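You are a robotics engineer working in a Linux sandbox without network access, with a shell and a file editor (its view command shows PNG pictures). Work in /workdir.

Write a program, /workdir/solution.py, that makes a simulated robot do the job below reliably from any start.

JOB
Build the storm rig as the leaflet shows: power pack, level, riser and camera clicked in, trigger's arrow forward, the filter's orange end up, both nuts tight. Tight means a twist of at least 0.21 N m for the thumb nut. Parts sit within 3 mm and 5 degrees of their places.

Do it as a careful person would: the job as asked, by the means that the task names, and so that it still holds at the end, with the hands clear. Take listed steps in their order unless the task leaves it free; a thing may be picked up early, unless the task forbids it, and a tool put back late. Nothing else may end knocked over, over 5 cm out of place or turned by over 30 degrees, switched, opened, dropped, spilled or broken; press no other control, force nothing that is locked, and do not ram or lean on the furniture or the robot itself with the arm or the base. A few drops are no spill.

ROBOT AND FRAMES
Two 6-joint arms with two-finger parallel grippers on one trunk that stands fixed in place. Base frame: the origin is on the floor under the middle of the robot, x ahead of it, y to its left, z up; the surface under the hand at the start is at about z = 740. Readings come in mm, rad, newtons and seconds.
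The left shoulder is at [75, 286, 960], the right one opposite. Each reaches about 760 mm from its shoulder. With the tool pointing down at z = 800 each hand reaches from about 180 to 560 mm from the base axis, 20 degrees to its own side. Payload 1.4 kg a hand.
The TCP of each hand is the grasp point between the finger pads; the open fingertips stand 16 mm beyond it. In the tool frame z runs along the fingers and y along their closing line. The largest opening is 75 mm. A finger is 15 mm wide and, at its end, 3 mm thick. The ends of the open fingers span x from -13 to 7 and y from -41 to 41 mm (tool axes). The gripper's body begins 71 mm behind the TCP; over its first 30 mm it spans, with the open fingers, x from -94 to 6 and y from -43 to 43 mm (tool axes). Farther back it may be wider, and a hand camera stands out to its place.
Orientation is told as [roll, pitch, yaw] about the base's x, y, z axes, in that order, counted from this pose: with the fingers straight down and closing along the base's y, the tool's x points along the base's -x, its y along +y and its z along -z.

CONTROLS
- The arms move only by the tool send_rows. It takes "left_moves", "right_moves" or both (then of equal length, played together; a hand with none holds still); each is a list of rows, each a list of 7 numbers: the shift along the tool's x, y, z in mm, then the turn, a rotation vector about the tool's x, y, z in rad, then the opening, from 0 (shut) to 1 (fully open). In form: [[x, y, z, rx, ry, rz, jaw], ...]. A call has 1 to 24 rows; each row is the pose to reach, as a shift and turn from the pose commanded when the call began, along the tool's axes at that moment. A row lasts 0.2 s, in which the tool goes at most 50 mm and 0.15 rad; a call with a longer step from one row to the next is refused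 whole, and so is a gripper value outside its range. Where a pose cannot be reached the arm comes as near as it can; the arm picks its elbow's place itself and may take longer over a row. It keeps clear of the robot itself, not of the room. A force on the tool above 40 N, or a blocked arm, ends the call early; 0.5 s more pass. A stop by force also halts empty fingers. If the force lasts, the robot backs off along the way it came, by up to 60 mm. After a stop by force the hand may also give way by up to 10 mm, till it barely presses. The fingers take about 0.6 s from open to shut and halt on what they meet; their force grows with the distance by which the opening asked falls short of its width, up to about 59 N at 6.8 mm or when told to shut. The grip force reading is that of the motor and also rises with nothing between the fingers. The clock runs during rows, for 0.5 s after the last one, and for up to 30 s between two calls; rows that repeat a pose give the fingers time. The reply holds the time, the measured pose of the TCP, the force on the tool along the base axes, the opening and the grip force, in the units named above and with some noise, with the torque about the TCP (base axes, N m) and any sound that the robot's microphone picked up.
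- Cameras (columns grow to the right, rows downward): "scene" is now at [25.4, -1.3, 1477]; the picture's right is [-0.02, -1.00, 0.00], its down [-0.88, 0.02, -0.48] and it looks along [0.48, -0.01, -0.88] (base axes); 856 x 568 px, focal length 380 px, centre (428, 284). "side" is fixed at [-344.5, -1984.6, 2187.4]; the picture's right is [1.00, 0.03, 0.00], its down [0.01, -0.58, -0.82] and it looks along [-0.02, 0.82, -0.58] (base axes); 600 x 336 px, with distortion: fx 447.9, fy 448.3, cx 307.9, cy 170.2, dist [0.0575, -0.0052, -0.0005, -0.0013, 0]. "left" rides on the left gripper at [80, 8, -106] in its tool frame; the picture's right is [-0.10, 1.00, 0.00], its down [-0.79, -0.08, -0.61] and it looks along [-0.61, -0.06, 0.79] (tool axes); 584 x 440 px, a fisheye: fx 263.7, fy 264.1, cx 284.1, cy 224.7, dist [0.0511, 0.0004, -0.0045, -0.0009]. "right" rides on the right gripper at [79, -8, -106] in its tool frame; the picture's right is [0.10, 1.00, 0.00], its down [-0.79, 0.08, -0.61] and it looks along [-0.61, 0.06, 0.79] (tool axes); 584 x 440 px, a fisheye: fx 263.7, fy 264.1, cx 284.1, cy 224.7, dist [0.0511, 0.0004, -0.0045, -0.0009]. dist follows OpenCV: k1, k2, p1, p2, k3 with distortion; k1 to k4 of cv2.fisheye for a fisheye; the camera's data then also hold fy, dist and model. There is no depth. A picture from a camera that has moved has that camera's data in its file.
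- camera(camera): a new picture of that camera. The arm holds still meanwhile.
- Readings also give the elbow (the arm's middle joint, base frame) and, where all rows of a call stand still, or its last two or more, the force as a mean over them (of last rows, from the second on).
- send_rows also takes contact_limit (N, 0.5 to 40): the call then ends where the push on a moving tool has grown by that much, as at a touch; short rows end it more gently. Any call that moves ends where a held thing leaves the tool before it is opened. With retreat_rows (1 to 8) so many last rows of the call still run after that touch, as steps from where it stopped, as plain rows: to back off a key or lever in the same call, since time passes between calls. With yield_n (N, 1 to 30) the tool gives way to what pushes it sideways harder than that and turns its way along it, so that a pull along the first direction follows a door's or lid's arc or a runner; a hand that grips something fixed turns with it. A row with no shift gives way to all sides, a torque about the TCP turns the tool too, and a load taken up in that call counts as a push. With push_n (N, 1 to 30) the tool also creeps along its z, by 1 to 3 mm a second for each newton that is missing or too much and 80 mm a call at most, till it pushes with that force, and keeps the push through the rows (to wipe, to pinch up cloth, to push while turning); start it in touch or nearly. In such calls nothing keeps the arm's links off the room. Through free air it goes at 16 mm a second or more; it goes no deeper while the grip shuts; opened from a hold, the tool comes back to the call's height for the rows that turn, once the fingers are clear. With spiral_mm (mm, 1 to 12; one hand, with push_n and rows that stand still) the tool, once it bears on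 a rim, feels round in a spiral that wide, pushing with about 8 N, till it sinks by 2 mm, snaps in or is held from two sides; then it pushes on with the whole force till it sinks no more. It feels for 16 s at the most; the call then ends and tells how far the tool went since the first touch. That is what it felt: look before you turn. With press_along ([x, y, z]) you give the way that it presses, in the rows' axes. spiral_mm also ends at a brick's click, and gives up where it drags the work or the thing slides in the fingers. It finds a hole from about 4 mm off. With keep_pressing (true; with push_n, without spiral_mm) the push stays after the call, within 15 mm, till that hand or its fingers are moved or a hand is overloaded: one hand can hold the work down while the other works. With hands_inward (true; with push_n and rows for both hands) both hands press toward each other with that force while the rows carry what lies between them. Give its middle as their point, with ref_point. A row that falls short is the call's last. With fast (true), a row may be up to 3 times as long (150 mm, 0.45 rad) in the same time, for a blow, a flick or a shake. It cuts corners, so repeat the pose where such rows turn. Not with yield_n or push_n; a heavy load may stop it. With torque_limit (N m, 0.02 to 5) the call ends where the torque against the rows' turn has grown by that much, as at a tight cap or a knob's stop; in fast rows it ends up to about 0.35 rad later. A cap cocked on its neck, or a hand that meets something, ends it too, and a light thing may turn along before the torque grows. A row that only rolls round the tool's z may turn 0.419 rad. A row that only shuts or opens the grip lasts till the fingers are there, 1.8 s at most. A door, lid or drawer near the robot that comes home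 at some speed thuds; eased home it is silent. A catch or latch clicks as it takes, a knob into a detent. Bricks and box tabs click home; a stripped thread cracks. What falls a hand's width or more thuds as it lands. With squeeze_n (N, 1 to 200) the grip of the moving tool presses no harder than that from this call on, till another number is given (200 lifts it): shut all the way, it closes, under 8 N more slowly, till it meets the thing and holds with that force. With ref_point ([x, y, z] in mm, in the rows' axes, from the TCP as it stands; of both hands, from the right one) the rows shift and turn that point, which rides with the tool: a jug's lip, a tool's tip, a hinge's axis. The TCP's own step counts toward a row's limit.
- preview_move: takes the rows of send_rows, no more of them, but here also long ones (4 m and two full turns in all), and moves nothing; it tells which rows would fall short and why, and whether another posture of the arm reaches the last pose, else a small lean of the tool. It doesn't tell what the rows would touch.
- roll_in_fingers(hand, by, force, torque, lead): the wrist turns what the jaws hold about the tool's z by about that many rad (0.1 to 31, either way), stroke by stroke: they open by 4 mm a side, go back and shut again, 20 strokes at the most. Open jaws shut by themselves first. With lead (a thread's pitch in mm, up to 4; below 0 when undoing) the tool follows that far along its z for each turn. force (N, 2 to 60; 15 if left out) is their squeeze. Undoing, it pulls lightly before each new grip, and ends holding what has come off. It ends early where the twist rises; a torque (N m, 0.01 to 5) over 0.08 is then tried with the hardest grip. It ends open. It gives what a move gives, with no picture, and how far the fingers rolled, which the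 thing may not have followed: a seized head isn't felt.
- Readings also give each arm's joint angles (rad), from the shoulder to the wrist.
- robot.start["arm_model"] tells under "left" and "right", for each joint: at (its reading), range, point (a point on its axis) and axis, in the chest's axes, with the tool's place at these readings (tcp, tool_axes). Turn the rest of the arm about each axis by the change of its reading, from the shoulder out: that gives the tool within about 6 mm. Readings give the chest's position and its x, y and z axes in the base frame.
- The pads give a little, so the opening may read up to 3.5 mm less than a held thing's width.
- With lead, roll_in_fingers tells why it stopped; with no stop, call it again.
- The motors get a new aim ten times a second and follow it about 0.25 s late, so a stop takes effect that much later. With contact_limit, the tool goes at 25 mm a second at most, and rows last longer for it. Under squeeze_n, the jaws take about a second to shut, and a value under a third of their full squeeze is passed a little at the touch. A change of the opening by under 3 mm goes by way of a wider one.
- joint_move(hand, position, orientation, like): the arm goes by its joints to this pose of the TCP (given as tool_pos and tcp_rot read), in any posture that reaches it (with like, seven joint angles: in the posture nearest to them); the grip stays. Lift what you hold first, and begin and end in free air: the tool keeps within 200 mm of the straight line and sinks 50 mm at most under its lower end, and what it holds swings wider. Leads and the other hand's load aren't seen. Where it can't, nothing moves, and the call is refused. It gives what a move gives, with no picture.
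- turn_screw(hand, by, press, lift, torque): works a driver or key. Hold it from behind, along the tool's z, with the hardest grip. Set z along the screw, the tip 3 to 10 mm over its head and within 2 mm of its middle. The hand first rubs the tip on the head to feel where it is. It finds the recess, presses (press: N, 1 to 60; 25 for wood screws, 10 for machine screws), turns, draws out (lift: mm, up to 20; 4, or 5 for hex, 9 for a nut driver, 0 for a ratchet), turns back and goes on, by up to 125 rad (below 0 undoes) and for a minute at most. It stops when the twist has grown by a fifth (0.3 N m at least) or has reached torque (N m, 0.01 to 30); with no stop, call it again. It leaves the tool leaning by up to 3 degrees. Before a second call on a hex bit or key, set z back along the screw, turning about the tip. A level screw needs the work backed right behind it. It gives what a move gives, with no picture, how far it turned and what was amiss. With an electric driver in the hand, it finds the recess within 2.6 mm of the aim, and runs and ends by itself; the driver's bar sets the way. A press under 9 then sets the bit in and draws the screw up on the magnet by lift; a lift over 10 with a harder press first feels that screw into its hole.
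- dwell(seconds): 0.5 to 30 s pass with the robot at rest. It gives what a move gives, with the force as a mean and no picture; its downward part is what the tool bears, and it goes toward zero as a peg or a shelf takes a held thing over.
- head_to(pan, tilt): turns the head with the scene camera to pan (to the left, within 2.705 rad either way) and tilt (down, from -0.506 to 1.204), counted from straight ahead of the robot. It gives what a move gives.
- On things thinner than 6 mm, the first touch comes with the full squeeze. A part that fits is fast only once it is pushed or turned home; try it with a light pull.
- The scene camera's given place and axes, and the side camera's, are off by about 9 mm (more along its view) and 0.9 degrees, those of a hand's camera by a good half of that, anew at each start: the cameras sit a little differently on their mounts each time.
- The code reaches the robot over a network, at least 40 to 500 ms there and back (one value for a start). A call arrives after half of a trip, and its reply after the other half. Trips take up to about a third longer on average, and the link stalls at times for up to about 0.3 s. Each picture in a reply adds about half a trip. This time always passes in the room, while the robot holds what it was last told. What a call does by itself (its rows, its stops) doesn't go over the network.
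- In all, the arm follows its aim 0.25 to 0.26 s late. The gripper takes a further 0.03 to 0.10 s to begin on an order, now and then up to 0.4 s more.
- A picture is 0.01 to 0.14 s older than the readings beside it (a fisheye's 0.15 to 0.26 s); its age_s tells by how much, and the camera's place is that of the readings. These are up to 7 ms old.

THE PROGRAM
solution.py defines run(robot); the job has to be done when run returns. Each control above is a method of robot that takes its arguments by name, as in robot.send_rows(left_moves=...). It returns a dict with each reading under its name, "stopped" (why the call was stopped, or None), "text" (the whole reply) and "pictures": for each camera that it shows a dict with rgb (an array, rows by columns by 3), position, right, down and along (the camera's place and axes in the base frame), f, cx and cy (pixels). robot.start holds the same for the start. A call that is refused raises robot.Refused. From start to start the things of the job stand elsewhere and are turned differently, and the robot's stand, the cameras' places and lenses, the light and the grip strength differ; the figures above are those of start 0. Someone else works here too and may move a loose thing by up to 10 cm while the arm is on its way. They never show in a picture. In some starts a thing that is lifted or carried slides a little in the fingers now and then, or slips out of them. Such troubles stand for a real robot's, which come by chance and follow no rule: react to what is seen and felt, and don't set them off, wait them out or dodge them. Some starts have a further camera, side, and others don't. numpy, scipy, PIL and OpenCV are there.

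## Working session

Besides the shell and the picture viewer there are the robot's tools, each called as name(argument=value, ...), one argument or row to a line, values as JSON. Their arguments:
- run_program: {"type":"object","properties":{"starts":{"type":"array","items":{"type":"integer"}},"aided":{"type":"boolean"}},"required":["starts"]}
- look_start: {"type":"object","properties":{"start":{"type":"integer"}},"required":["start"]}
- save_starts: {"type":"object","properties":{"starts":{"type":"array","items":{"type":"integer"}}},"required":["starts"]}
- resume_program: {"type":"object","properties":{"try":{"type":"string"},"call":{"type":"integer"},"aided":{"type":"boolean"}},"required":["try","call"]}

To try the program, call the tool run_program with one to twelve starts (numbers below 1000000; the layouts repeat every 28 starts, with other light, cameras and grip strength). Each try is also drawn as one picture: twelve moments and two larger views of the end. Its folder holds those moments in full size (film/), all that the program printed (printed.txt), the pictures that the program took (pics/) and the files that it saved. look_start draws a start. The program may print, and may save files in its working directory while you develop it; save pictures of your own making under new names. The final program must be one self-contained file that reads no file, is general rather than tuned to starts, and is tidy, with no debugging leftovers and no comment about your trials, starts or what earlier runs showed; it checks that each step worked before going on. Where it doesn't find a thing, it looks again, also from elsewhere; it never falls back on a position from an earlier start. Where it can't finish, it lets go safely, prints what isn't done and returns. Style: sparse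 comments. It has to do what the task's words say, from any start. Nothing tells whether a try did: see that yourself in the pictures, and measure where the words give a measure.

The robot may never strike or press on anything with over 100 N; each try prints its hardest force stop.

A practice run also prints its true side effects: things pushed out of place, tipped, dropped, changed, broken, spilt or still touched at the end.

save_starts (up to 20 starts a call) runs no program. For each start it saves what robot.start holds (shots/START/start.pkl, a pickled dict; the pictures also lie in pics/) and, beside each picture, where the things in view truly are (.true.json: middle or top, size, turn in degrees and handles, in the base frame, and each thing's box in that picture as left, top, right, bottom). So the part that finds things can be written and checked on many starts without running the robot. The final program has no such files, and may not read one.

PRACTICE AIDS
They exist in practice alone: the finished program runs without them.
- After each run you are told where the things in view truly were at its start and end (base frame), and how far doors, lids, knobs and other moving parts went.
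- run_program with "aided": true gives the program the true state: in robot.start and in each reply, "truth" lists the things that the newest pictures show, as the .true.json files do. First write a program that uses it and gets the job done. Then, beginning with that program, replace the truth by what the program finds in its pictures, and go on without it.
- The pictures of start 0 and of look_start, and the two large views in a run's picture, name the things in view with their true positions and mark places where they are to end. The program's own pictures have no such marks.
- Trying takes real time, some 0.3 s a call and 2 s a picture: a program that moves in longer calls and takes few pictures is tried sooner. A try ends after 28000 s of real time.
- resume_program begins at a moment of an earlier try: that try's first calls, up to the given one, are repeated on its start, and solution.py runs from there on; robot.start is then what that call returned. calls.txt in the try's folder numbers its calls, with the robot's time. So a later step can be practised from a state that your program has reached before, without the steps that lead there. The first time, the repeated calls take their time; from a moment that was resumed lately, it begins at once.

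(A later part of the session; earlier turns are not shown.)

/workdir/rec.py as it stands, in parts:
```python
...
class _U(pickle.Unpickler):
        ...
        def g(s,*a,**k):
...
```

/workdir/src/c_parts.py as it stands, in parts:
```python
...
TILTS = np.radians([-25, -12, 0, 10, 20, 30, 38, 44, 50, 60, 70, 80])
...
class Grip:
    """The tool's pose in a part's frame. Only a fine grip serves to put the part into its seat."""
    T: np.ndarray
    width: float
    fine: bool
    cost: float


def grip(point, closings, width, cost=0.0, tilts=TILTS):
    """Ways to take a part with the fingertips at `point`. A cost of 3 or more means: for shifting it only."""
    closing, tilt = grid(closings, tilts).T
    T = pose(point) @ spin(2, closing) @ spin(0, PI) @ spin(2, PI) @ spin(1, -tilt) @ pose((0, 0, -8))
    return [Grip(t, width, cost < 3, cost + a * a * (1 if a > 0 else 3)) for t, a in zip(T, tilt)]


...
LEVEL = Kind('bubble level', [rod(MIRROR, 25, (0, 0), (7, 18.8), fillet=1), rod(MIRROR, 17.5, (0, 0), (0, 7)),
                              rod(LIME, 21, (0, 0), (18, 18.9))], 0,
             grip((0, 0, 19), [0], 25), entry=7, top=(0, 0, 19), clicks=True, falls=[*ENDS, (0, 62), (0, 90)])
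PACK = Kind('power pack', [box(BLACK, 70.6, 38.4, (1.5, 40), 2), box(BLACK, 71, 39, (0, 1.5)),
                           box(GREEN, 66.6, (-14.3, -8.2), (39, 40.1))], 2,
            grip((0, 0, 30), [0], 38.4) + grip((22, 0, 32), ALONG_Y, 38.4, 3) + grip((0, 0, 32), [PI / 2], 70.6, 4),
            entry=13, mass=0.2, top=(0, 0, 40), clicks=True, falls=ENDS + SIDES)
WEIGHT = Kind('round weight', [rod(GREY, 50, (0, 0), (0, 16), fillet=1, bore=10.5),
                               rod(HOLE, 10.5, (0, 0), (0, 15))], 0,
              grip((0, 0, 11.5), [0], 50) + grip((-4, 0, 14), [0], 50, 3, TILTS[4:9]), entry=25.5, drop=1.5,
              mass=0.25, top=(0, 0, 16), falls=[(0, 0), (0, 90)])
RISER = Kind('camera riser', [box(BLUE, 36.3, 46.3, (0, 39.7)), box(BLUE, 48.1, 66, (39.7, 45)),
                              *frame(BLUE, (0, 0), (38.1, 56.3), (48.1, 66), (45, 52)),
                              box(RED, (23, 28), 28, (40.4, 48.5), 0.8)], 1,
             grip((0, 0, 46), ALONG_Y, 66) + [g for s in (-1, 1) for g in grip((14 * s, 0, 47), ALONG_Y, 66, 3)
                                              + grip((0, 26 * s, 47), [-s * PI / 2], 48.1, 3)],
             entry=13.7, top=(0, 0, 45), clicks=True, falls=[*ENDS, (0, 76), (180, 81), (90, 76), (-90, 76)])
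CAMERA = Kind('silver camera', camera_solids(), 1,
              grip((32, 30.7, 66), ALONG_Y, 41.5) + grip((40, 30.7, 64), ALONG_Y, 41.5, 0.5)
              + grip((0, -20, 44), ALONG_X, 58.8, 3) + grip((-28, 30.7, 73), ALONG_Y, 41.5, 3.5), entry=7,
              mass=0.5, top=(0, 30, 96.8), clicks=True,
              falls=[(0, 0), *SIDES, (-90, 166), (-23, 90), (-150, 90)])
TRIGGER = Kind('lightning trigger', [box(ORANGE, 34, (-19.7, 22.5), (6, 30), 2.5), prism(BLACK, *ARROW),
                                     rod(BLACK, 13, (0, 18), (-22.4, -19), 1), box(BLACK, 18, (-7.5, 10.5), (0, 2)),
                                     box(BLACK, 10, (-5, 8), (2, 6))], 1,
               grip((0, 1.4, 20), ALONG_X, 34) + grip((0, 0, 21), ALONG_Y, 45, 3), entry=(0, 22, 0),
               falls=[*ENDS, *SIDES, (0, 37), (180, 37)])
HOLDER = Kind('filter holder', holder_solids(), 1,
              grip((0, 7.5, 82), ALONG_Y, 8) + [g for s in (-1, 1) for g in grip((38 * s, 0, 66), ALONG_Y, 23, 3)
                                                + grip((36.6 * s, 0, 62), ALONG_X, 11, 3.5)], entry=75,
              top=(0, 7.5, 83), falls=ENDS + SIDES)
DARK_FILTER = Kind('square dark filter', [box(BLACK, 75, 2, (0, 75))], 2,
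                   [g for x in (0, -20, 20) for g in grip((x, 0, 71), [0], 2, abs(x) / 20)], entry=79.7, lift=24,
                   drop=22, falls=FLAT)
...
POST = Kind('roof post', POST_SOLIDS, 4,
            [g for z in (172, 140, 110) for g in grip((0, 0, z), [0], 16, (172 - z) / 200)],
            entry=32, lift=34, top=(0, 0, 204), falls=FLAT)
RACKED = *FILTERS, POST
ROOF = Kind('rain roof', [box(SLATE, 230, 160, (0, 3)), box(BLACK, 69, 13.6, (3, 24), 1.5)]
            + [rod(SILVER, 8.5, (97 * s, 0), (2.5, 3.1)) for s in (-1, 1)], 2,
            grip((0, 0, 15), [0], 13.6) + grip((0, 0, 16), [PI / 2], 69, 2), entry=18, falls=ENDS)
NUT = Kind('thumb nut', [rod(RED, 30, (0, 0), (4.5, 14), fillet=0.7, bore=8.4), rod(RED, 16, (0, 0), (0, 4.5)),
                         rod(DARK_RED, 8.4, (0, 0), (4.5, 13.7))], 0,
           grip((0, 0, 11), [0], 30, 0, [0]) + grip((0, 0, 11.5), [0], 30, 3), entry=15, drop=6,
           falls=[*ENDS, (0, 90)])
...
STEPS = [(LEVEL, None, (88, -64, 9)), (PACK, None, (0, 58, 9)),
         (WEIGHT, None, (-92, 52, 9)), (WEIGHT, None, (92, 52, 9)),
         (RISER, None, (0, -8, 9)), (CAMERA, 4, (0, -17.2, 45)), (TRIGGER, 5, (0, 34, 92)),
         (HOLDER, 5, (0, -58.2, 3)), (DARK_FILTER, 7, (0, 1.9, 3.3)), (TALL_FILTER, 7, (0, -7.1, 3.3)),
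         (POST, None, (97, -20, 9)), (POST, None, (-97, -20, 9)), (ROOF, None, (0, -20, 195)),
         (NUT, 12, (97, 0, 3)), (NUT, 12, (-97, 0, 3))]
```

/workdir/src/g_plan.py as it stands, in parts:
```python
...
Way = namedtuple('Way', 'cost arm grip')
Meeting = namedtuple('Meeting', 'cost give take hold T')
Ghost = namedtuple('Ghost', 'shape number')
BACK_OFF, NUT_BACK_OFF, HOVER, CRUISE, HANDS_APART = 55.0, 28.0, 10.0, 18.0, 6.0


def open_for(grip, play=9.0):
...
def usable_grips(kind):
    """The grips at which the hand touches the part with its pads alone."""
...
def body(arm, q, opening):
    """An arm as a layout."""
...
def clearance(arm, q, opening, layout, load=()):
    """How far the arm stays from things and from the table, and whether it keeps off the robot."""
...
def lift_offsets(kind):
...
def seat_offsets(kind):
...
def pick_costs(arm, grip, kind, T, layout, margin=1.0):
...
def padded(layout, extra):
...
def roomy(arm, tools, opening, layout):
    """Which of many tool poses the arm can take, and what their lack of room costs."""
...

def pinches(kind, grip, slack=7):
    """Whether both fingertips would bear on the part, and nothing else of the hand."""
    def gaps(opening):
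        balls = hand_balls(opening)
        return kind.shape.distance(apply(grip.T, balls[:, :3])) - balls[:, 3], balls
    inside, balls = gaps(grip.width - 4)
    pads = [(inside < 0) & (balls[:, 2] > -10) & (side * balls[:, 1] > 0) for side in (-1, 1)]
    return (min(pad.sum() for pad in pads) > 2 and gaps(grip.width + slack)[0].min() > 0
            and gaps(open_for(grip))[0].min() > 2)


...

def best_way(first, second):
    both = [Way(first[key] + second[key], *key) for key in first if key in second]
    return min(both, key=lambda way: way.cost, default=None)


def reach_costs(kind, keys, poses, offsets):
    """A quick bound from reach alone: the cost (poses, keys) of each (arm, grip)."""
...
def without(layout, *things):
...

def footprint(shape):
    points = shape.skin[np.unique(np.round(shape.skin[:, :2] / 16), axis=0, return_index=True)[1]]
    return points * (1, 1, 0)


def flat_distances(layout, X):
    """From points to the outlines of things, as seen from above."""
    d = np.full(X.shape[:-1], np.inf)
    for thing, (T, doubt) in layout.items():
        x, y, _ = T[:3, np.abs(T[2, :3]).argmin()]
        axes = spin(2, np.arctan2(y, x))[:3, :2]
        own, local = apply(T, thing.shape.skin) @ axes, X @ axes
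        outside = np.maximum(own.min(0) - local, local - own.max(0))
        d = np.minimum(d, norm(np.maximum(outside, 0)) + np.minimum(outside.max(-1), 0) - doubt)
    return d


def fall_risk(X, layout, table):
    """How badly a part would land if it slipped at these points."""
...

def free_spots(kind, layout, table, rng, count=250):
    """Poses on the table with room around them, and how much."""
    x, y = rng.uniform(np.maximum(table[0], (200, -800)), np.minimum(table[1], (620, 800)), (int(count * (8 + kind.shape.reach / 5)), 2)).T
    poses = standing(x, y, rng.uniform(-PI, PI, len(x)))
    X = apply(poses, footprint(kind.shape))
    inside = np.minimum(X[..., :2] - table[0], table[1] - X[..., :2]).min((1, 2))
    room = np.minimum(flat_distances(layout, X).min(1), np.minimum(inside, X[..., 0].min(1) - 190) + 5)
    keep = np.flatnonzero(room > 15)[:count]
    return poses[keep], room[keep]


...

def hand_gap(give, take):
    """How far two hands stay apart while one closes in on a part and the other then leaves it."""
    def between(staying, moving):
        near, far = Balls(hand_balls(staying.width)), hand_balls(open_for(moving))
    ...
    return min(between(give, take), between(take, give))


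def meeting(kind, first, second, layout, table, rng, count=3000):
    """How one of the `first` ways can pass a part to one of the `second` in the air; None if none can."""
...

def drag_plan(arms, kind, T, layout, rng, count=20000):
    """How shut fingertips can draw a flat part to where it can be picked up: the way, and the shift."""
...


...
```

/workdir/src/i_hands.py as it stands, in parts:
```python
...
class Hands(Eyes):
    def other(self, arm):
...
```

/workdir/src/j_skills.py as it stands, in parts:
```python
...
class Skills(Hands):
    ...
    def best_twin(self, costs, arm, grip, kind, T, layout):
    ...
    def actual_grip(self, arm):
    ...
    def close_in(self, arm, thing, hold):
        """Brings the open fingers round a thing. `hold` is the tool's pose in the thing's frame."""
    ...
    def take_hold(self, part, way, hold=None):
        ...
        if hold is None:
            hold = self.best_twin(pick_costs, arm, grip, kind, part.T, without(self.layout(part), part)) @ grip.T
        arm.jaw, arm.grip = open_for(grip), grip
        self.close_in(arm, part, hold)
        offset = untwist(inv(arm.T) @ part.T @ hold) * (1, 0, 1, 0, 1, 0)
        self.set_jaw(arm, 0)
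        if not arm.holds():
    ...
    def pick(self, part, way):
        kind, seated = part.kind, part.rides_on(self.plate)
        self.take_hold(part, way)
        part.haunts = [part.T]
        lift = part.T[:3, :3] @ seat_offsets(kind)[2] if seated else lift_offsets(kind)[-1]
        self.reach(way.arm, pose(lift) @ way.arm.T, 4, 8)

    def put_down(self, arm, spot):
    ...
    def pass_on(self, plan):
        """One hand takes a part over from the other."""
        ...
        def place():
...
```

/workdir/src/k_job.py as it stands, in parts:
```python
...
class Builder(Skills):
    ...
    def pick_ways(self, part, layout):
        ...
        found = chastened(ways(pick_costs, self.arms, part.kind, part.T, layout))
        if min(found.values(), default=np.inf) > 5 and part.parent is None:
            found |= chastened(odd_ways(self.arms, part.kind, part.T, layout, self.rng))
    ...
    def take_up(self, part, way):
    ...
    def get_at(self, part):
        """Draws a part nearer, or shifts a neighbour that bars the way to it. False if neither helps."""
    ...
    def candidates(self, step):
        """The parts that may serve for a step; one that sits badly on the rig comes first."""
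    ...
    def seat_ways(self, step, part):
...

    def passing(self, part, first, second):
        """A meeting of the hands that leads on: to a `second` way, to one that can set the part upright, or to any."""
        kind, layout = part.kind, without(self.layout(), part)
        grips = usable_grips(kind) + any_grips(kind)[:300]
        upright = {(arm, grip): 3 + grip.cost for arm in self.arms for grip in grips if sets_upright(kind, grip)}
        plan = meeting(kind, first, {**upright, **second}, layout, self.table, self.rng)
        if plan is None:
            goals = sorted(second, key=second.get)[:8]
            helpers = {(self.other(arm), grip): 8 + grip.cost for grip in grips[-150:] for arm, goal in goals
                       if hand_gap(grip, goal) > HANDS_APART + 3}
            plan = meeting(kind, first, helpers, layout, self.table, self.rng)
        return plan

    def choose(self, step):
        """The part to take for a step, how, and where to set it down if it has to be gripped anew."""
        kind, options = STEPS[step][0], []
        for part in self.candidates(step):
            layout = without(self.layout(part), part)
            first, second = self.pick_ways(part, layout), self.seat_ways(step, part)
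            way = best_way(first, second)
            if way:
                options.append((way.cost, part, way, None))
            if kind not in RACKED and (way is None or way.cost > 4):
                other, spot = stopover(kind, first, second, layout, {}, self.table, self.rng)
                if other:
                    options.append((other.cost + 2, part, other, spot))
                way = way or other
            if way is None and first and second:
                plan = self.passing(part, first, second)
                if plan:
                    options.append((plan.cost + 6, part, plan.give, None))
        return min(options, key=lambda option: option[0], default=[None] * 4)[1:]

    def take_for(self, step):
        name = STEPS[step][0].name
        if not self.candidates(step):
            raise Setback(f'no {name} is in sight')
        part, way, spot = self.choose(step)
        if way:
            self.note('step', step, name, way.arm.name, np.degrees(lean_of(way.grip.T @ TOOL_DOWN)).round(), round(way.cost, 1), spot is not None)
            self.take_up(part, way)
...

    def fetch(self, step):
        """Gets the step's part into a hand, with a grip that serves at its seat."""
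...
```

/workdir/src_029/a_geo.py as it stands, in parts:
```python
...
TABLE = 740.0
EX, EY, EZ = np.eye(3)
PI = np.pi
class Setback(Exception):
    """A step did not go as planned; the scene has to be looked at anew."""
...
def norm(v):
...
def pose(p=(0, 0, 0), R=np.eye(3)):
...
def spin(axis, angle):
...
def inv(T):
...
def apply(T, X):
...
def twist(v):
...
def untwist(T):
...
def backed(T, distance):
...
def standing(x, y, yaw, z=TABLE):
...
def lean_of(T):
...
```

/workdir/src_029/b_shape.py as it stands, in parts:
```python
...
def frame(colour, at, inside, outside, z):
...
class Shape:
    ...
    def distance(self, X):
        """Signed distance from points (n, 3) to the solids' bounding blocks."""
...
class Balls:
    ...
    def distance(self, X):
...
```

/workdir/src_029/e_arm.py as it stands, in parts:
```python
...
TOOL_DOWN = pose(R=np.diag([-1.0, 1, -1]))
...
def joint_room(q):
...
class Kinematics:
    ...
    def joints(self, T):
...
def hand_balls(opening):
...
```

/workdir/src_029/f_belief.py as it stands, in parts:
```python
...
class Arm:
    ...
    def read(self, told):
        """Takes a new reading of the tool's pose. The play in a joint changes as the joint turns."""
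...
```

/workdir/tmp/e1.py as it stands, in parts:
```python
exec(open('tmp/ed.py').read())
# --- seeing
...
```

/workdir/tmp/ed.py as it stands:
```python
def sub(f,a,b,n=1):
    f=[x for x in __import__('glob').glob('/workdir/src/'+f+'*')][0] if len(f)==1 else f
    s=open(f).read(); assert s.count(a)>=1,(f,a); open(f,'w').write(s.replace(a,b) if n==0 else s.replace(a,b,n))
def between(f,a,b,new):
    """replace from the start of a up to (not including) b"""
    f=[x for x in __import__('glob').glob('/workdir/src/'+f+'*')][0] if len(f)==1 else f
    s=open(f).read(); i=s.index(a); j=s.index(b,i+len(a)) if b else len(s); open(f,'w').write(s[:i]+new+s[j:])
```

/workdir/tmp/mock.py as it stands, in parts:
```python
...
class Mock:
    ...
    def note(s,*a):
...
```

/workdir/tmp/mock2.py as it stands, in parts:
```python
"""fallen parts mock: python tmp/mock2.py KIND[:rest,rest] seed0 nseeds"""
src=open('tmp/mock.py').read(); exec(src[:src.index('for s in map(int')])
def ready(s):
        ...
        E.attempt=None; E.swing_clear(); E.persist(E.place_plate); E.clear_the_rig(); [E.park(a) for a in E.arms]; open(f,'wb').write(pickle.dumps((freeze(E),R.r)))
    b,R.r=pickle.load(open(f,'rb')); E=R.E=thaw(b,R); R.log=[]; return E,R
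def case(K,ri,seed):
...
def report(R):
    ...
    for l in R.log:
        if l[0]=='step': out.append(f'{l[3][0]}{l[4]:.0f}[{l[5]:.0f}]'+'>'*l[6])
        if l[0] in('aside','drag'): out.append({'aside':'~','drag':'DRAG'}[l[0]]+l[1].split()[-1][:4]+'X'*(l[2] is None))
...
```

```bash
cd /workdir && cat > tmp/e2.py <<'EOF'
exec(open('tmp/ed.py').read())
sub('c','''    """The tool's pose in a part's frame. Only a fine grip serves to put the part into its seat."""
    T: np.ndarray
    width: float
    fine: bool
    cost: float
''','''    """The tool's pose in a part's frame. Only a fine grip serves to put the part into its seat.

    The fingers close on the part turned by `skew`, which it loses as it settles between the pads.
    """
    T: np.ndarray
    width: float
    fine: bool
    cost: float
    skew: tuple = (0, 0, 0)

    def closing(self):
        return replace(self, T=self.T @ pose(8 * EZ) @ twist((0, 0, 0, *self.skew)) @ pose(-8 * EZ), skew=(0, 0, 0))
''')
sub('c',"""for g in grip((0, 0, z), [0], 16, (172 - z) / 200)],
""","""for g in grip((0, 0, z), [0], 16, (172 - z) / 200)]
            + grip((-4, 0, 140), [0], 16, 1.5, TILTS[8:]),
""")
sub('g',"BACK_OFF, NUT_BACK_OFF, HOVER, CRUISE, HANDS_APART = 55.0, 28.0, 10.0, 18.0, 6.0",
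"""BACK_OFF, NUT_BACK_OFF, HOVER, CRUISE, HANDS_APART = 55.0, 28.0, 10.0, 18.0, 6.0
# What it costs to set a part down and take it anew, and to pass it from hand to hand.
STAGE, PASSING = 6.0, 9.0""")
between('g',"def pinches(","def best_way(",'''def pinches(kind, grip, slack=1.5):
    """Whether both fingertips would bear on the part, and nothing else of the hand."""
    def gaps(T, opening):
        balls = hand_balls(opening)
        return kind.shape.distance(apply(T, balls[:, :3])) - balls[:, 3], balls
    inside, balls = gaps(grip.T, grip.width - 4)
    pads = [(inside < 0) & (balls[:, 2] > -10) & (side * balls[:, 1] > 0) for side in (-1, 1)]
    return (min(pad.sum() for pad in pads) > 2 and gaps(grip.T, grip.width + slack)[0].min() > 0
            and all(gaps(backed(grip.closing().T, back), open_for(grip))[0].min() > 2 for back in (0, 15, 35)))


@lru_cache(None)
def any_grips(kind, count=500):
    """Grips from all sides, each across one of the part's solids."""
    shape, rng, grips = kind.shape, np.random.default_rng(0), []
    sizes = np.sort(shape.halves, 1)[:, 1:].prod(1)
    for i in rng.choice(len(sizes), 12 * count, p=sizes / sizes.sum()):
        half, axis = shape.halves[i], rng.integers(3)
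        point = rng.uniform(-half, half) * (np.arange(3) != axis) * (EZ if shape.radii[i] and axis < 2 else 1)
        T = (inv(shape.to_blocks[i]) @ spin(2, rng.uniform(-PI, PI) * (shape.radii[i] > 0))
             @ pose(point, np.roll(np.eye(3), axis - 1, 0)) @ spin(2, PI * rng.integers(2)) @ spin(1, rng.uniform(-PI, PI)))
        grip = Grip(backed(T, 8), 2 * half[axis], False, 4 + (0.01 + 0.2 * kind.mass) * norm(T[:3, 3] - shape.middle))
        if len(grips) < count and grip.width < 68 and pinches(kind, grip):
            grips.append(grip)
    return grips


def varied_grips(kind, count, rng, skew):
    """Random variants of a part's grips, not yet checked."""
    bases = usable_grips(kind) + any_grips(kind)
    picks, wobble = rng.integers(len(bases), size=count), rng.uniform(-1, 1, (count, 5)) * rng.uniform(size=(count, 1)) ** 0.5
    tools = np.array([grip.T for grip in bases])[picks] @ pose(8 * EZ + wobble[:, :2] @ [(6, 0, 0), (0, 0, 4)])
    tools = backed(rng.choice(kind.twins, count) @ tools @ spin(1, 0.35 * wobble[:, 2]), 8)
    return [Grip(T, base.width, False, max(4, base.cost) + 0.7 * abs(x) + 1.5 * skew * np.hypot(a, b),
                 (skew * a * (0.5 if base.width < 5 else 0.15), 0, skew * b * 0.2))
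            for T, base, (x, _, _, a, b) in zip(tools, map(bases.__getitem__, picks), wobble)]


def headroom(kind, grips):
    """(rests, grips): how far the open hand stays off the table when the part lies in each of its rests."""
    balls, ups = hand_balls(0), (np.array(kind.rests)[:, None] @ kind.twins)[..., 2, :]
    rooms = []
    for grip in grips:
        up = ups @ grip.T
        lowest = (up[..., :3] @ balls[:, :3].T - balls[:, 3]).min(-1) + up[..., 3] - np.abs(up[..., 1]) * open_for(grip) / 2
        rooms.append(np.where(up[..., 2] < -0.2, lowest, -np.inf).max(1))
    return np.reshape(rooms, (-1, len(ups))).T


@lru_cache(None)
def righting(kind):
    """For each rest: what it costs to get the part from there into a fine grip, and the grips that lead on."""
    costs = np.array([0 if rest[2, 2] > 0.99 or kind is POST else np.inf for rest in kind.rests])
    grips, links = varied_grips(kind, 8000, np.random.default_rng(0), 0), [[] for _ in costs]
    rooms = headroom(kind, grips)
    for cost in (STAGE, 2 * STAGE):
        onward = np.minimum(rooms, rooms[costs < cost].max(0, initial=-np.inf))
        for rest in np.flatnonzero(np.isinf(costs)):
            fit = [replace(g, cost=g.cost + 3 * max(1 - room / 12, 0) ** 2) for g, room in zip(grips, onward[rest]) if room > 2.5]
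            links[rest] = list(itertools.islice((g for g in sorted(fit, key=lambda g: g.cost) if pinches(kind, g)), 24))
            costs[rest] = cost if len(links[rest]) > 3 else np.inf
    return costs, links


def cost_to_go(kind, grips):
    """What it will cost to get from each of these grips to a fine one, by way of the table."""
    return STAGE + np.where(headroom(kind, grips) > 2.5, righting(kind)[0][:, None], np.inf).min(0, initial=PASSING)


def odd_ways(arms, kind, T, layout, rng):
    """Like `ways`, with grips from any side and a little askew, for a part that is hard to get at."""
    links = [replace(grip, T=twin @ grip.T) for grips in righting(kind)[1] for grip in grips for twin in kind.twins]
    grips, found = links + varied_grips(kind, 20000, rng, 1), {}
    skews = pose(8 * EZ) @ twist([(0, 0, 0, *grip.skew) for grip in grips]) @ pose(-8 * EZ)
    tools = T @ np.array([grip.T for grip in grips]) @ skews
    for arm in arms:
        index, cost = roomy(arm, tools, min(open_for(grip) for grip in kind.grips), layout)
        fit = [grips[i] for i in index]
        cost += [grip.cost for grip in fit]
        for order in (cost + cost_to_go(kind, fit), cost + 6 * tools[index, 2, 2] ** 2):
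            for grip in itertools.islice((fit[i] for i in np.argsort(order) if pinches(kind, fit[i])), 30):
                found[arm, grip] = pick_costs(arm, grip.closing(), kind, T, layout).min()
    return {key: cost for key, cost in found.items() if np.isfinite(cost)}


''')
between('g',"def free_spots(","def hand_gap(",'''def free_spots(kind, rest, layout, table, rng, count=250):
    """Poses on the table with room around them, and how much."""
    x, y = rng.uniform(np.maximum(table[0], (200, -800)), np.minimum(table[1], (620, 800)), (int(count * (8 + kind.shape.reach / 5)), 2)).T
    poses = standing(x, y, rng.uniform(-PI, PI, len(x)))
    X = apply(poses, footprint(kind.shape, rest))
    inside = np.minimum(X[..., :2] - table[0], table[1] - X[..., :2]).min((1, 2))
    room = np.minimum(flat_distances(layout, X).min(1), np.minimum(inside, X[..., 0].min(1) - 190) + 5)
    keep = np.flatnonzero(room > 15)[:count]
    return poses[keep] @ rest, room[keep]


def stopover(kind, first, second, layout, later, table, rng, rest=np.eye(4)):
    """A spot that one of the `first` ways can serve, and one of the `second` can take from with `later` in place."""
    def fitting(found):
        rooms = headroom(kind, [grip for _, grip in found], [rest])[0]
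        return sorted((key for key, room in zip(found, rooms) if room > 2), key=found.get)[:14]
    layouts, sides = (padded(layout, 2), padded({**layout, **later}, 2)), (fitting(first), fitting(second))
    spots, room = free_spots(kind, rest, layouts[1], table, rng) if all(sides) else ((), ())
    if not len(spots):
        return None, None
    bounds = [reach_costs(kind, keys, spots, lift_offsets(kind) @ rest[:3, :3]) + [found[key] for key in keys]
              for found, keys in zip((first, second), sides)]
    extra = 2 * np.clip(1 - room / 60, 0, 1)
    bound = bounds[0].min(1) + bounds[1].min(1) + extra
    best = np.inf, None, None
    for i in np.argsort(bound)[:40]:
        if bound[i] >= best[0] - 0.5:
            break
        put, take = (best_way(found, {key: pick_costs(*key, kind, spots[i], things).min()
                                      for key in (keys[j] for j in np.argsort(b[i])[:4])})
                     for found, keys, b, things in zip((first, second), sides, bounds, layouts))
        if put.cost + take.cost + extra[i] < best[0]:
            best = put.cost + take.cost + extra[i], put._replace(cost=put.cost + take.cost), spots[i]
    return best[1:]


''')
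sub('g',"""def headroom(kind, grips):
    \"\"\"(rests, grips): how far the open hand stays off the table when the part lies in each of its rests.\"\"\"
    balls, ups = hand_balls(0), (np.array(kind.rests)[:, None] @ kind.twins)[..., 2, :]""","""def headroom(kind, grips, rests):
    \"\"\"(rests, grips): how far the open hand stays off the table when the part lies in each of these rests.\"\"\"
    balls, ups = hand_balls(0), (np.array(rests)[:, None] @ kind.twins)[..., 2, :]""")
sub('g',"rooms = headroom(kind, grips)","rooms = headroom(kind, grips, kind.rests)")
sub('g',"np.where(headroom(kind, grips) > 2.5","np.where(headroom(kind, grips, kind.rests) > 2.5")
between('g',"def footprint(","def flat_distances(",'''def footprint(shape, rest=np.eye(4)):
    points = apply(rest, shape.skin) * (1, 1, 0)
    return points[np.unique(np.round(points / 16), axis=0, return_index=True)[1]]


''')
between('k',"    def passing(","    def fetch(",'''    def passing(self, part, first, second):
        """A meeting of the hands that leads on: to a `second` way, to one that can right the part, or to any."""
        kind, layout = part.kind, without(self.layout(), part)
        grips = usable_grips(kind) + any_grips(kind)
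        takers = {(arm, grip): grip.cost + cost for grip, cost in zip(grips, cost_to_go(kind, grips))
                  for arm in self.arms if cost < STAGE + PASSING}
        plan = meeting(kind, first, {**takers, **second}, layout, self.table, self.rng)
        if plan is None:
            goals = sorted(second, key=second.get)[:8]
            helpers = {(self.other(arm), grip): PASSING + grip.cost for grip in grips[-150:] for arm, goal in goals
                       if hand_gap(grip, goal) > HANDS_APART + 3}
            plan = meeting(kind, first, helpers, layout, self.table, self.rng)
        return plan

    def onward(self, part, first, second, limit=np.inf):
        """The best way on from the `first` ways to the `second`, by a spot on the table or by a meeting of the hands."""
        kind, layout, best = part.kind, without(self.layout(part), part), (limit, None, None)
        least = min(first.values(), default=np.inf) + min(second.values(), default=np.inf)
        for rest, cost, links in sorted(zip(kind.rests, *righting(kind)), key=lambda item: item[1]):
            if least + 2 + cost < best[0] and (kind is not POST or part.fallen or part.haunts):
                takers = {(arm, grip): cost + grip.cost for arm in self.arms for grip in links} if cost else second
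                way, spot = stopover(kind, first, takers, layout, {}, self.table, self.rng, rest)
                best = min(best, (way.cost + 2, way, spot) if way else best, key=lambda option: option[0])
        if least + PASSING + 4 < best[0]:
            plan = self.passing(part, first, second)
            best = min(best, (plan.cost + PASSING, plan.give, plan) if plan else best, key=lambda option: option[0])
        return best

    def choose(self, step):
        """The part to take for a step, how, and what to do with it if it has to be gripped anew."""
        options = []
        for part in self.candidates(step):
            first, second = self.pick_ways(part, without(self.layout(part), part)), self.seat_ways(step, part)
            way = best_way(first, second)
            if way:
                options.append((way.cost, way, None, part))
            if way is None or way.cost > 4 and part.kind not in RACKED:
                options.append((*self.onward(part, first, second, way.cost if way else np.inf), part))
        return min((option for option in options if option[1]), key=lambda option: option[0], default=[None] * 4)[1:]

    def take_for(self, step):
        name = STEPS[step][0].name
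        if not self.candidates(step):
            raise Setback(f'no {name} is in sight')
        way, then, part = self.choose(step)
        if way:
            self.note('step', step, name, way.arm.name, np.degrees(lean_of(part.T @ way.grip.T @ TOOL_DOWN)).round(), round(way.cost, 1), then is not None)
            self.take_up(part, way)
            self.hand_on(way.arm, then)
        elif not any(self.get_at(part) for part in self.candidates(step)):
            raise Setback(f'there is no way to bring a {name} to its place')

    def hand_on(self, arm, then):
        if isinstance(then, Meeting):
            self.note('pass', arm.held.kind.name, then.take.arm.name, then.T[:3, 3], round(then.cost, 1), then.take.grip.fine)
            self.pass_on(then)
        elif then is not None:
            self.note('down', round(np.degrees(lean_of(then))))
            self.put_down(arm, then)

    def regrip(self, arm, step):
        """Sets the held part down to take it anew, or passes it to the other hand."""
        then = self.onward(arm.held, {(arm, self.actual_grip(arm)): 0}, self.seat_ways(step, arm.held))[2]
        if then is None:
            raise Setback(f'the {arm.held.kind.name} cannot be gripped anew')
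        self.hand_on(arm, then)

''')
sub('k',"if min(found.values(), default=np.inf) > 5 and part.parent is None:","if part.parent is None and (part.fallen or min(found.values(), default=np.inf) > 5):")
sub('j',"""            hold = self.best_twin(pick_costs, arm, grip, kind, part.T, without(self.layout(part), part)) @ grip.T
        arm.jaw, arm.grip = open_for(grip), grip
        self.close_in(arm, part, hold)
        offset = untwist(inv(arm.T) @ part.T @ hold) * (1, 0, 1, 0, 1, 0)
""","""            hold = self.best_twin(pick_costs, arm, grip.closing(), kind, part.T, without(self.layout(part), part)) @ grip.T
        arm.jaw, arm.grip, closing = open_for(grip), grip, replace(grip, T=hold).closing().T
        self.close_in(arm, part, closing)
        offset = untwist(inv(arm.T) @ part.T @ closing) * (1, 0, 1, 0, 1, 0)
""")
sub('j',"""        self.take_hold(part, way)
        part.haunts = [part.T]
        lift = part.T[:3, :3] @ seat_offsets(kind)[2] if seated else lift_offsets(kind)[-1]
""","""        self.take_hold(part, way)
        part.haunts, sunk = [part.T], max(TABLE - apply(part.T, part.shape.skin)[:, 2].min(), 0)
        lift = part.T[:3, :3] @ seat_offsets(kind)[2] if seated else lift_offsets(kind)[-1] + sunk * EZ
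""")
sub('tmp/mock2.py',"out.append(f'{l[3][0]}{l[4]:.0f}[{l[5]:.0f}]'+'>'*l[6])","out.append(f'{l[3][0]}{l[4]:.0f}[{l[5]:.0f}]')\n        if l[0]=='down': out.append(f'>{l[1]}')")
sub('tmp/mock2.py',"R.log=[]; return E,R","R.log=[]; E.placed=E.plate.T; return E,R")
EOF
python tmp/e2.py && python tmp/lint.py; head -20 dev.py; cat > tmp/q.py <<'EOF'
exec(open('dev.py').read())
for K in (LEVEL,PACK,WEIGHT,RISER,CAMERA,TRIGGER,HOLDER,POST,ROOF,NUT,DARK_FILTER):
    t0=time.time(); n=len(any_grips(K)); t1=time.time(); c,l=righting(K)
    print(K.name,n,[f'{np.degrees(lean_of(r)):.0f}:{x:.0f}/{len(y)}'+(f'@{y[0].cost:.1f}' if y else '') for r,x,y in zip(K.rests,c,l)],f'{t1-t0:.1f} {time.time()-t1:.1f}s')
EOF
python tmp/q.py
```

```text
arity passed.add((a, b))
unused: ['EX', 'EY', 'measure']
long lines: 18 164
import os
os.environ['OMP_NUM_THREADS']=os.environ['OPENBLAS_NUM_THREADS']='1'
import sys,glob,pickle,json,time
from PIL import Image
for _f in sorted(glob.glob('/workdir/src/*.py')): exec(compile(open(_f).read(),_f,'exec'))
cv2.setNumThreads(1)
np.set_printoptions(precision=2,suppress=True,linewidth=200)
def logs(pat):
    out=[]
    for f in sorted(glob.glob(f'/workdir/runs/{pat}/log.pkl')):
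        for tag,c,r in pickle.load(open(f,'rb')): out.append((f.split('/')[-2],tag,c,r))
    return out
def sheet(ims,cols,name='/workdir/tmp/m.png'):
    ims=list(ims); h=max(i.shape[0] for i in ims); w=max(i.shape[1] for i in ims)
    ims=[np.pad(i,((0,h-i.shape[0]),(0,w-i.shape[1]),(0,0))) for i in ims]
    while len(ims)%cols: ims.append(np.zeros_like(ims[0]))
    Image.fromarray(np.vstack([np.hstack(ims[i:i+cols]) for i in range(0,len(ims),cols)])).save(name)
PAL=[(255,0,255),(0,255,255),(0,255,0),(255,0,0)]
def zoom(view,c,span,n=500,draw=(),gamma=.7,label=None):
    """virtual camera on point c (camera frame); draw = list of uv arrays"""
bubble level 500 ['0:0/0', '180:inf/0', '62:6/24@4.2', '90:6/6@5.6'] 1.3 0.4s
power pack 500 ['0:0/0', '180:12/24@4.3', '90:6/24@4.0', '90:6/24@4.0', '90:6/21@4.9', '90:6/21@4.9'] 1.2 0.3s
round weight 500 ['0:0/0', '90:6/24@4.6'] 0.9 0.3s
camera riser 500 ['0:0/0', '180:12/24@4.5', '76:6/24@4.0', '81:6/24@4.0', '76:6/24@4.0', '76:6/24@4.0'] 1.5 0.4s
silver camera 149 ['0:0/0', '90:6/24@4.0', '90:6/24@4.0', '90:6/24@7.6', '90:12/24@8.7', '166:12/24@8.5', '90:6/24@4.0', '90:6/24@4.0'] 2.6 0.5s
lightning trigger 500 ['0:0/0', '180:12/24@4.2', '90:6/24@4.4', '90:6/11@4.8', '90:6/24@4.2', '90:6/24@4.1', '37:6/24@4.0', '37:6/24@4.0'] 1.3 0.4s
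filter holder 500 ['0:0/0', '180:12/24@4.8', '90:6/24@4.0', '90:6/24@4.0', '90:6/24@4.9', '90:6/24@4.8'] 2.4 0.5s
roof post 500 ['90:0/0'] 1.5 0.4s
rain roof 500 ['0:0/0', '180:inf/0'] 2.1 0.2s
thumb nut 500 ['0:0/0', '180:inf/0', '90:inf/2@5.7'] 1.3 0.3s
square dark filter 500 ['90:inf/0'] 1.2 0.2s
```

```bash
cd /workdir && cat > tmp/e3.py <<'EOF'
exec(open('tmp/ed.py').read())
sub('k',"if least + 2 + cost < best[0] and (kind is not POST or part.fallen or part.haunts):","if least + 2 + cost < best[0]:")
sub('g',"varied_grips(kind, 8000,","varied_grips(kind, 25000,")
EOF
python tmp/e3.py; (timeout 500 python tmp/mock2.py 0 2 NUT LEVEL POST ROOF WEIGHT > tmp/o1.txt 2>&1 & timeout 500 python tmp/mock2.py 0 1 PACK RISER TRIGGER HOLDER CAMERA > tmp/o2.txt 2>&1; wait); cat tmp/o1.txt tmp/o2.txt
```

```text
NUT 1 180 s0 L13 [ 292. -411.] ok r49[29] >90 r42[12] >0 r0[1] 10s
NUT 1 180 s1 L8 [514.  61.] ok l49[31] >90 l42[13] >0 r0[1] 13s
NUT 2 90 s0 L23 [ 263. -111.] FAIL !there is no way to bring a thumb  !there is no way to bring a thumb  !there is no way to bring a thumb  4s
NUT 2 90 s1 L12 [ 367. -355.] ok r17[25] >90 r51[12] >0 r0[1] 8s
LEVEL 1 180 s0 L13 [ 356. -541.] FAIL ~hold ~came ~came ~rise ~came !there is no way to bring a bubble ~rise ~came ~rise !there is no way to bring a bubble ~pack ~rise ~nut ~nut !there is  160s
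LEVEL 1 180 s1 L8 [250. -31.] FAIL ~weig !there is no way to bring a bubble ~came ~came ~came !there is no way to bring a bubble ~came ~came ~came !there is no way to bring a bubble 78s
LEVEL 2 62 s0 L23 [ 321. -234.] ok r18[19] >62 r73[2] 8s
LEVEL 2 62 s1 L12 [ 293. -283.] ok r22[14] >0 r0[1] 5s
LEVEL 3 90 s0 L22 [ 534. -287.] ok r24[24] >62 r17[3] 8s
LEVEL 3 90 s1 L15 [424. 458.] ok l48[15] >0 l0[1] 8s
POST 0 90 s0 L23 [449. 190.] FAIL ~roof !there is no way to bring a roof p ~nut ~nut !there is no way to bring a roof p !there is no way to bring a roof p 73s
PACK 1 180 s0 L13 [ 619. -382.] ok r52[25] >90 l51[9] >0 l20[1] 15s
PACK 2 90 s0 L23 [ 399. -181.] ok r10[18] >90 r52[1] 12s
PACK 3 90 s0 L22 [ 289. -223.] ok r140[2] 2s
PACK 4 90 s0 L20 [544. -49.] FAIL !there is no way to bring a power  !there is no way to bring a power  !there is no way to bring a power  8s
PACK 5 90 s0 L18 [ 543. -237.] ok r46[10] >0 r0[0] 2s
RISER 1 180 s0 L13 [ 318. -291.] ok l45[26] >81 l37[3] >0 l10[2] 15s
RISER 2 76 s0 L23 [ 295. -188.] ok r18[12] >0 r0[2] 4s
RISER 3 81 s0 L22 [ 459. -383.] ok r21[23] >81 r43[2] 12s
RISER 4 76 s0 L20 [ 405. -233.] ok r26[10] >0 r20[1] 4s
RISER 5 76 s0 L18 [ 282. -318.] ok r9[24] >76 r32[9] >0 r0[1] 13s
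TRIGGER 1 180 s0 L13 [ 372. -387.] ok r47[29] >180 r47[24] >90 r30[2] 15s
TRIGGER 2 90 s0 L23 [ 325. -202.] ok r2[24] >90 r52[9] >0 r10[0] 13s
TRIGGER 3 90 s0 L22 [ 320. -400.] ok r17[23] >37 r37[6] >0 r10[0] 11s
TRIGGER 4 90 s0 L20 [559. -59.] ok r25[23] >90 r40[2] 11s
TRIGGER 5 90 s0 L18 [ 474. -360.] ok r48[9] >0 r10[0] 2s
TRIGGER 6 37 s0 L12 [ 593. -391.] ok r47[6] >0 r10[0] 2s
TRIGGER 7 37 s0 L26 [ 372. -436.] ok r17[6] >0 r10[0] 2s
HOLDER 1 180 s0 L13 [ 395. -469.] ok r44[24] >90 r46[2] 15s
HOLDER 2 90 s0 L23 [ 324. -228.] ok r20[6] >0 r0[2] 3s
HOLDER 3 90 s0 L22 [ 412. -395.] ok r5[24] >90 r20[4] >0 r10[1] 12s
HOLDER 4 90 s0 L20 [ 437. -246.] ok r45[25] >90 r65[9] >0 r20[2] 16s
HOLDER 5 90 s0 L18 [ 325. -331.] FAIL !there is no way to bring a filter !there is no way to bring a filter !there is no way to bring a filter 4s
CAMERA 1 90 s0 L13 [ 483. -351.] ok r3[27] >90 r40[3] >0 l44[1] 25s
CAMERA 2 90 s0 L23 [ 380. -219.] ok r40[2] 2s
CAMERA 3 90 s0 L22 [ 378. -390.] ok r62[15] >0 r0[0] 6s
CAMERA 4 90 s0 L20 [ 540. -274.] ok r90[12] >0 r44[1] 7s
CAMERA 5 166 s0 L18 [ 389. -348.] ok r46[31] >90 r53[1] 18s
CAMERA 6 90 s0 L12 [ 453. -351.] ok r52[8] >0 r0[0] 4s
CAMERA 7 90 s0 L26 [ 525. -396.] ok r70[33] !there is no free way for the righ r66[36] >90 r39[10] >0 r44[1] 37s
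```

```bash
cd /workdir && cat > tmp/q.py <<'EOF'
import sys; A=sys.argv[1:]; sys.argv=sys.argv[:1]
__name__='x'; exec(open('tmp/mock2.py').read())
E,R,part,step,s=case(globals()[A[0]],int(A[1]),int(A[2])); kind=part.kind
lay=without(E.layout(part),part); first=E.pick_ways(part,lay); second=E.seat_ways(step,part)
print(len(first),len(second),sorted(np.round(list(first.values()),1))[:10], sorted(round(np.degrees(lean_of(part.T@g.T@TOOL_DOWN))) for a,g in first), [a.name[0] for a,g in first])
grips = usable_grips(kind) + any_grips(kind)
takers = {(arm, grip): grip.cost + cost for grip, cost in zip(grips, cost_to_go(kind, grips)) for arm in E.arms if cost < STAGE + PASSING}
second={**takers,**second}; rng=E.rng; print(len(second))
count=3000
poses = pose(rng.uniform((250, -220, TABLE + 60), (520, 220, TABLE + 320), (count, 3)),Rotation.from_quat(rng.normal(size=(count, 4))).as_matrix())@ pose(-kind.shape.middle)
layout=padded(without(E.layout(),part),12)
F,S=list(first),list(second); st=[]
t0=time.time()
for _ in range(1500):
    giver,give=F[rng.integers(len(F))]; taker,take=S[rng.integers(len(S))]; taker=E.other(giver)
    hold=replace(take,T=kind.twins[rng.integers(len(kind.twins))]@take.T); ap=hand_gap(give,hold); ang=np.degrees(np.arccos(give.T[:3,2]@hold.T[:3,2])); n=m=-1; why=None
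    if ap>3:
        q, p = (arm.kin.joints(poses[:, None] @ backed(grip.T, np.array([0, 1]) * BACK_OFF)) for arm, grip in ((giver, give), (taker, hold)))
        room = np.minimum(joint_room(q), joint_room(p)).min(1); n=(room>.12).sum(); m=0; load = apply(inv(give.T), kind.shape.skin); why=np.zeros(3,int)
        for i in np.flatnonzero(room>.12)[:10]:
            mine = clearance(giver, q[i], open_for(give), {**layout, **body(taker, p[i, 0], take.width)}, load)
            yours = clearance(taker, p[i], open_for(take), {**layout, **body(giver, q[i, 0], give.width)})
            ok=np.min([mine, yours], (0, 2)) > (2, 20, 10); m+=ok.all(); why+=~ok
        st.append((round(ang),round(ap,1),int(n),int(m),why))
print(len(st),time.time()-t0)
for x in sorted(st,key=lambda x:x[0])[::max(1,len(st)//40)]: print(x)
EOF
python tmp/q.py LEVEL 1 1
```

```text
2 15 [np.float64(7.8), np.float64(8.7)] [13, 19] ['l', 'r']
482
503 15.06916856765747
(74, np.float64(3.0), 37, 0, array([10,  2,  3]))
(92, np.float64(4.7), 24, 0, array([10,  0,  1]))
(95, np.float64(4.1), 26, 0, array([10,  1,  1]))
(100, np.float64(3.4), 29, 0, array([10,  1,  2]))
(102, np.float64(4.2), 17, 0, array([10,  0,  1]))
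(106, np.float64(3.3), 7, 0, array([7, 0, 0]))
(108, np.float64(3.5), 18, 0, array([10,  0,  0]))
(110, np.float64(3.5), 2, 0, array([2, 0, 0]))
(114, np.float64(4.4), 15, 0, array([10,  0,  0]))
(116, np.float64(5.0), 13, 0, array([10,  1,  1]))
(118, np.float64(4.0), 5, 0, array([5, 0, 1]))
(121, np.float64(5.9), 10, 0, array([10,  1,  1]))
(124, np.float64(11.7), 1, 0, array([1, 0, 0]))
(127, np.float64(12.0), 12, 0, array([10,  0,  0]))
(128, np.float64(3.6), 11, 0, array([10,  2,  1]))
(131, np.float64(11.5), 1, 0, array([1, 1, 0]))
(133, np.float64(5.1), 4, 0, array([4, 0, 0]))
(136, np.float64(3.9), 5, 0, array([5, 1, 0]))
(137, np.float64(7.3), 4, 0, array([4, 0, 0]))
(140, np.float64(8.4), 2, 0, array([2, 0, 0]))
(142, np.float64(4.9), 2, 0, array([2, 0, 0]))
(144, np.float64(4.8), 2, 0, array([2, 0, 0]))
(146, np.float64(4.4), 0, 0, array([0, 0, 0]))
(147, np.float64(5.8), 2, 0, array([2, 0, 0]))
(148, np.float64(6.2), 1, 0, array([1, 0, 0]))
(150, np.float64(4.8), 5, 0, array([5, 0, 0]))
(152, np.float64(4.2), 1, 0, array([1, 0, 0]))
(153, np.float64(5.6), 1, 0, array([1, 0, 0]))
(155, np.float64(3.4), 1, 0, array([1, 0, 0]))
(156, np.float64(4.0), 1, 0, array([1, 1, 0]))
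(158, np.float64(9.0), 0, 0, array([0, 0, 0]))
(159, np.float64(6.3), 3, 0, array([3, 0, 0]))
(160, np.float64(8.0), 2, 0, array([2, 1, 0]))
(161, np.float64(3.6), 0, 0, array([0, 0, 0]))
(161, np.float64(3.7), 1, 0, array([1, 1, 0]))
(163, np.float64(3.5), 0, 0, array([0, 0, 0]))
(164, np.float64(3.3), 0, 0, array([0, 0, 0]))
(166, np.float64(3.4), 0, 0, array([0, 0, 0]))
(167, np.float64(3.8), 0, 0, array([0, 0, 0]))
(169, np.float64(5.0), 0, 0, array([0, 0, 0]))
(172, np.float64(5.8), 0, 0, array([0, 0, 0]))
(175, np.float64(3.5), 0, 0, array([0, 0, 0]))
```

```bash
cd /workdir && cat > tmp/e4.py <<'EOF'
exec(open('tmp/ed.py').read())
between('g',"def meeting(","def drag_plan(",'''def meeting(kind, first, second, layout, table, rng, count=1200):
    """How one of the `first` ways can pass a part to one of the `second` in the air; None if none can."""
    places = pose(rng.uniform((250, -200, TABLE + 50), (540, 200, TABLE + 300), (count, 3)))
    risk, layout = 0.4 * fall_risk(places[:, :3, 3], layout, table), padded(layout, 12)
    places = places @ twist(rng.normal(size=(count, 6)) * 0.3) @ spin(1, rng.uniform(-PI, PI, count))
    pairs = [(a, b) for a in first for b in second if a[0] is not b[0]]
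    order = np.argsort([first[a] + second[b] for a, b in pairs] + rng.uniform(0, 5, len(pairs)))
    found, tried = [], 0
    for (giver, give), (taker, take) in (pairs[k] for k in np.repeat(order, min(3, len(kind.twins)))[:2500]):
        hold = replace(take, T=rng.choice(kind.twins) @ take.T)
        apart = hand_gap(give, hold)
        if apart < HANDS_APART:
            continue
        # The hands come at the part each from its own side.
        facing = Rotation.align_vectors([(0, giver.side, 0)], [give.T[:3, 2] - hold.T[:3, 2]])[0].as_matrix()
        poses = places @ pose(R=facing) @ pose(-give.T[:3, 3])
        q, p = (arm.kin.joints(poses[:, None] @ backed(grip.T, np.array([0, 0.5, 1]) * BACK_OFF))
                for arm, grip in ((giver, give), (taker, hold)))
        room = np.minimum(joint_room(q), joint_room(p)).min(1)
        costs = (first[giver, give] + second[taker, take] + 20 / apart
                 + np.where(room > 0.12, risk + 3 * np.clip(1 - room / 0.4, 0, 1) ** 2, np.inf))
        load = apply(inv(give.T), kind.shape.skin)
        for i in np.argsort(costs)[:min(12, np.isfinite(costs).sum())]:
            rooms = (clearance(giver, q[i, :1], give.width, layout, load),
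                     clearance(giver, q[i], open_for(give), {**layout, **body(taker, p[i, 0], take.width)}),
                     clearance(taker, p[i], open_for(take), {**layout, **body(giver, q[i, 0], give.width)}))
            if (np.hstack(rooms).min(1) > (HANDS_APART - 2, 20, 10)).all():
                found.append(Meeting(costs[i], Way(costs[i], giver, give), Way(0, taker, take), hold.T, poses[i]))
                break
        tried += 1
        if len(found) >= 12 or tried >= 80:
            break
    return min(found, key=lambda plan: plan.cost, default=None)


''')
EOF
python tmp/e4.py; python -c "import scipy; print(scipy.__version__)"; (timeout 500 python tmp/mock2.py 0 2 NUT LEVEL > tmp/o1.txt 2>&1 & timeout 500 python tmp/mock2.py 0 2 ROOF WEIGHT POST > tmp/o2.txt 2>&1; wait); cat tmp/o1.txt tmp/o2.txt
```

```text
1.16.1
NUT 1 180 s0 L13 [ 292. -411.] ok r49[15] PASSl15 >0 r0[1] 7s
NUT 1 180 s1 L8 [514.  61.] ok l49[11] PASSr11 6s
NUT 2 90 s0 L23 [ 263. -111.] FAIL !there is no way to bring a thumb  !there is no way to bring a thumb  !there is no way to bring a thumb  4s
NUT 2 90 s1 L12 [ 367. -355.] ok r26[16] PASSl16 >0 r0[1] 7s
LEVEL 1 180 s0 L13 [ 356. -541.] ok r38[8] PASSl8 7s
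LEVEL 1 180 s1 L8 [250. -31.] ok r19[14] PASSl14 3s
LEVEL 2 62 s0 L23 [ 321. -234.] ok r18[19] >62 r73[2] 7s
LEVEL 2 62 s1 L12 [ 293. -283.] ok r22[14] >0 r0[1] 4s
LEVEL 3 90 s0 L22 [ 534. -287.] ok r24[24] >62 r17[3] 8s
LEVEL 3 90 s1 L15 [424. 458.] ok l48[15] >0 l0[1] 5s
ROOF 1 180 s0 L13 [393. 194.] ok l90[11] PASSr11 6s
ROOF 1 180 s1 L8 [305. 310.] ok !there is no way to bring a rain r l90[11] PASSr11 6s
WEIGHT 1 90 s0 L13 [618. -81.] ok l52[9] PASSr9 6s
WEIGHT 1 90 s1 L8 [402. 161.] ok r40[3] 3s
POST 0 90 s0 L23 [449. 190.] ok l24[9] PASSr9 5s
POST 0 90 s1 L21 [383.  41.] ok l1[7] PASSr7 3s
```

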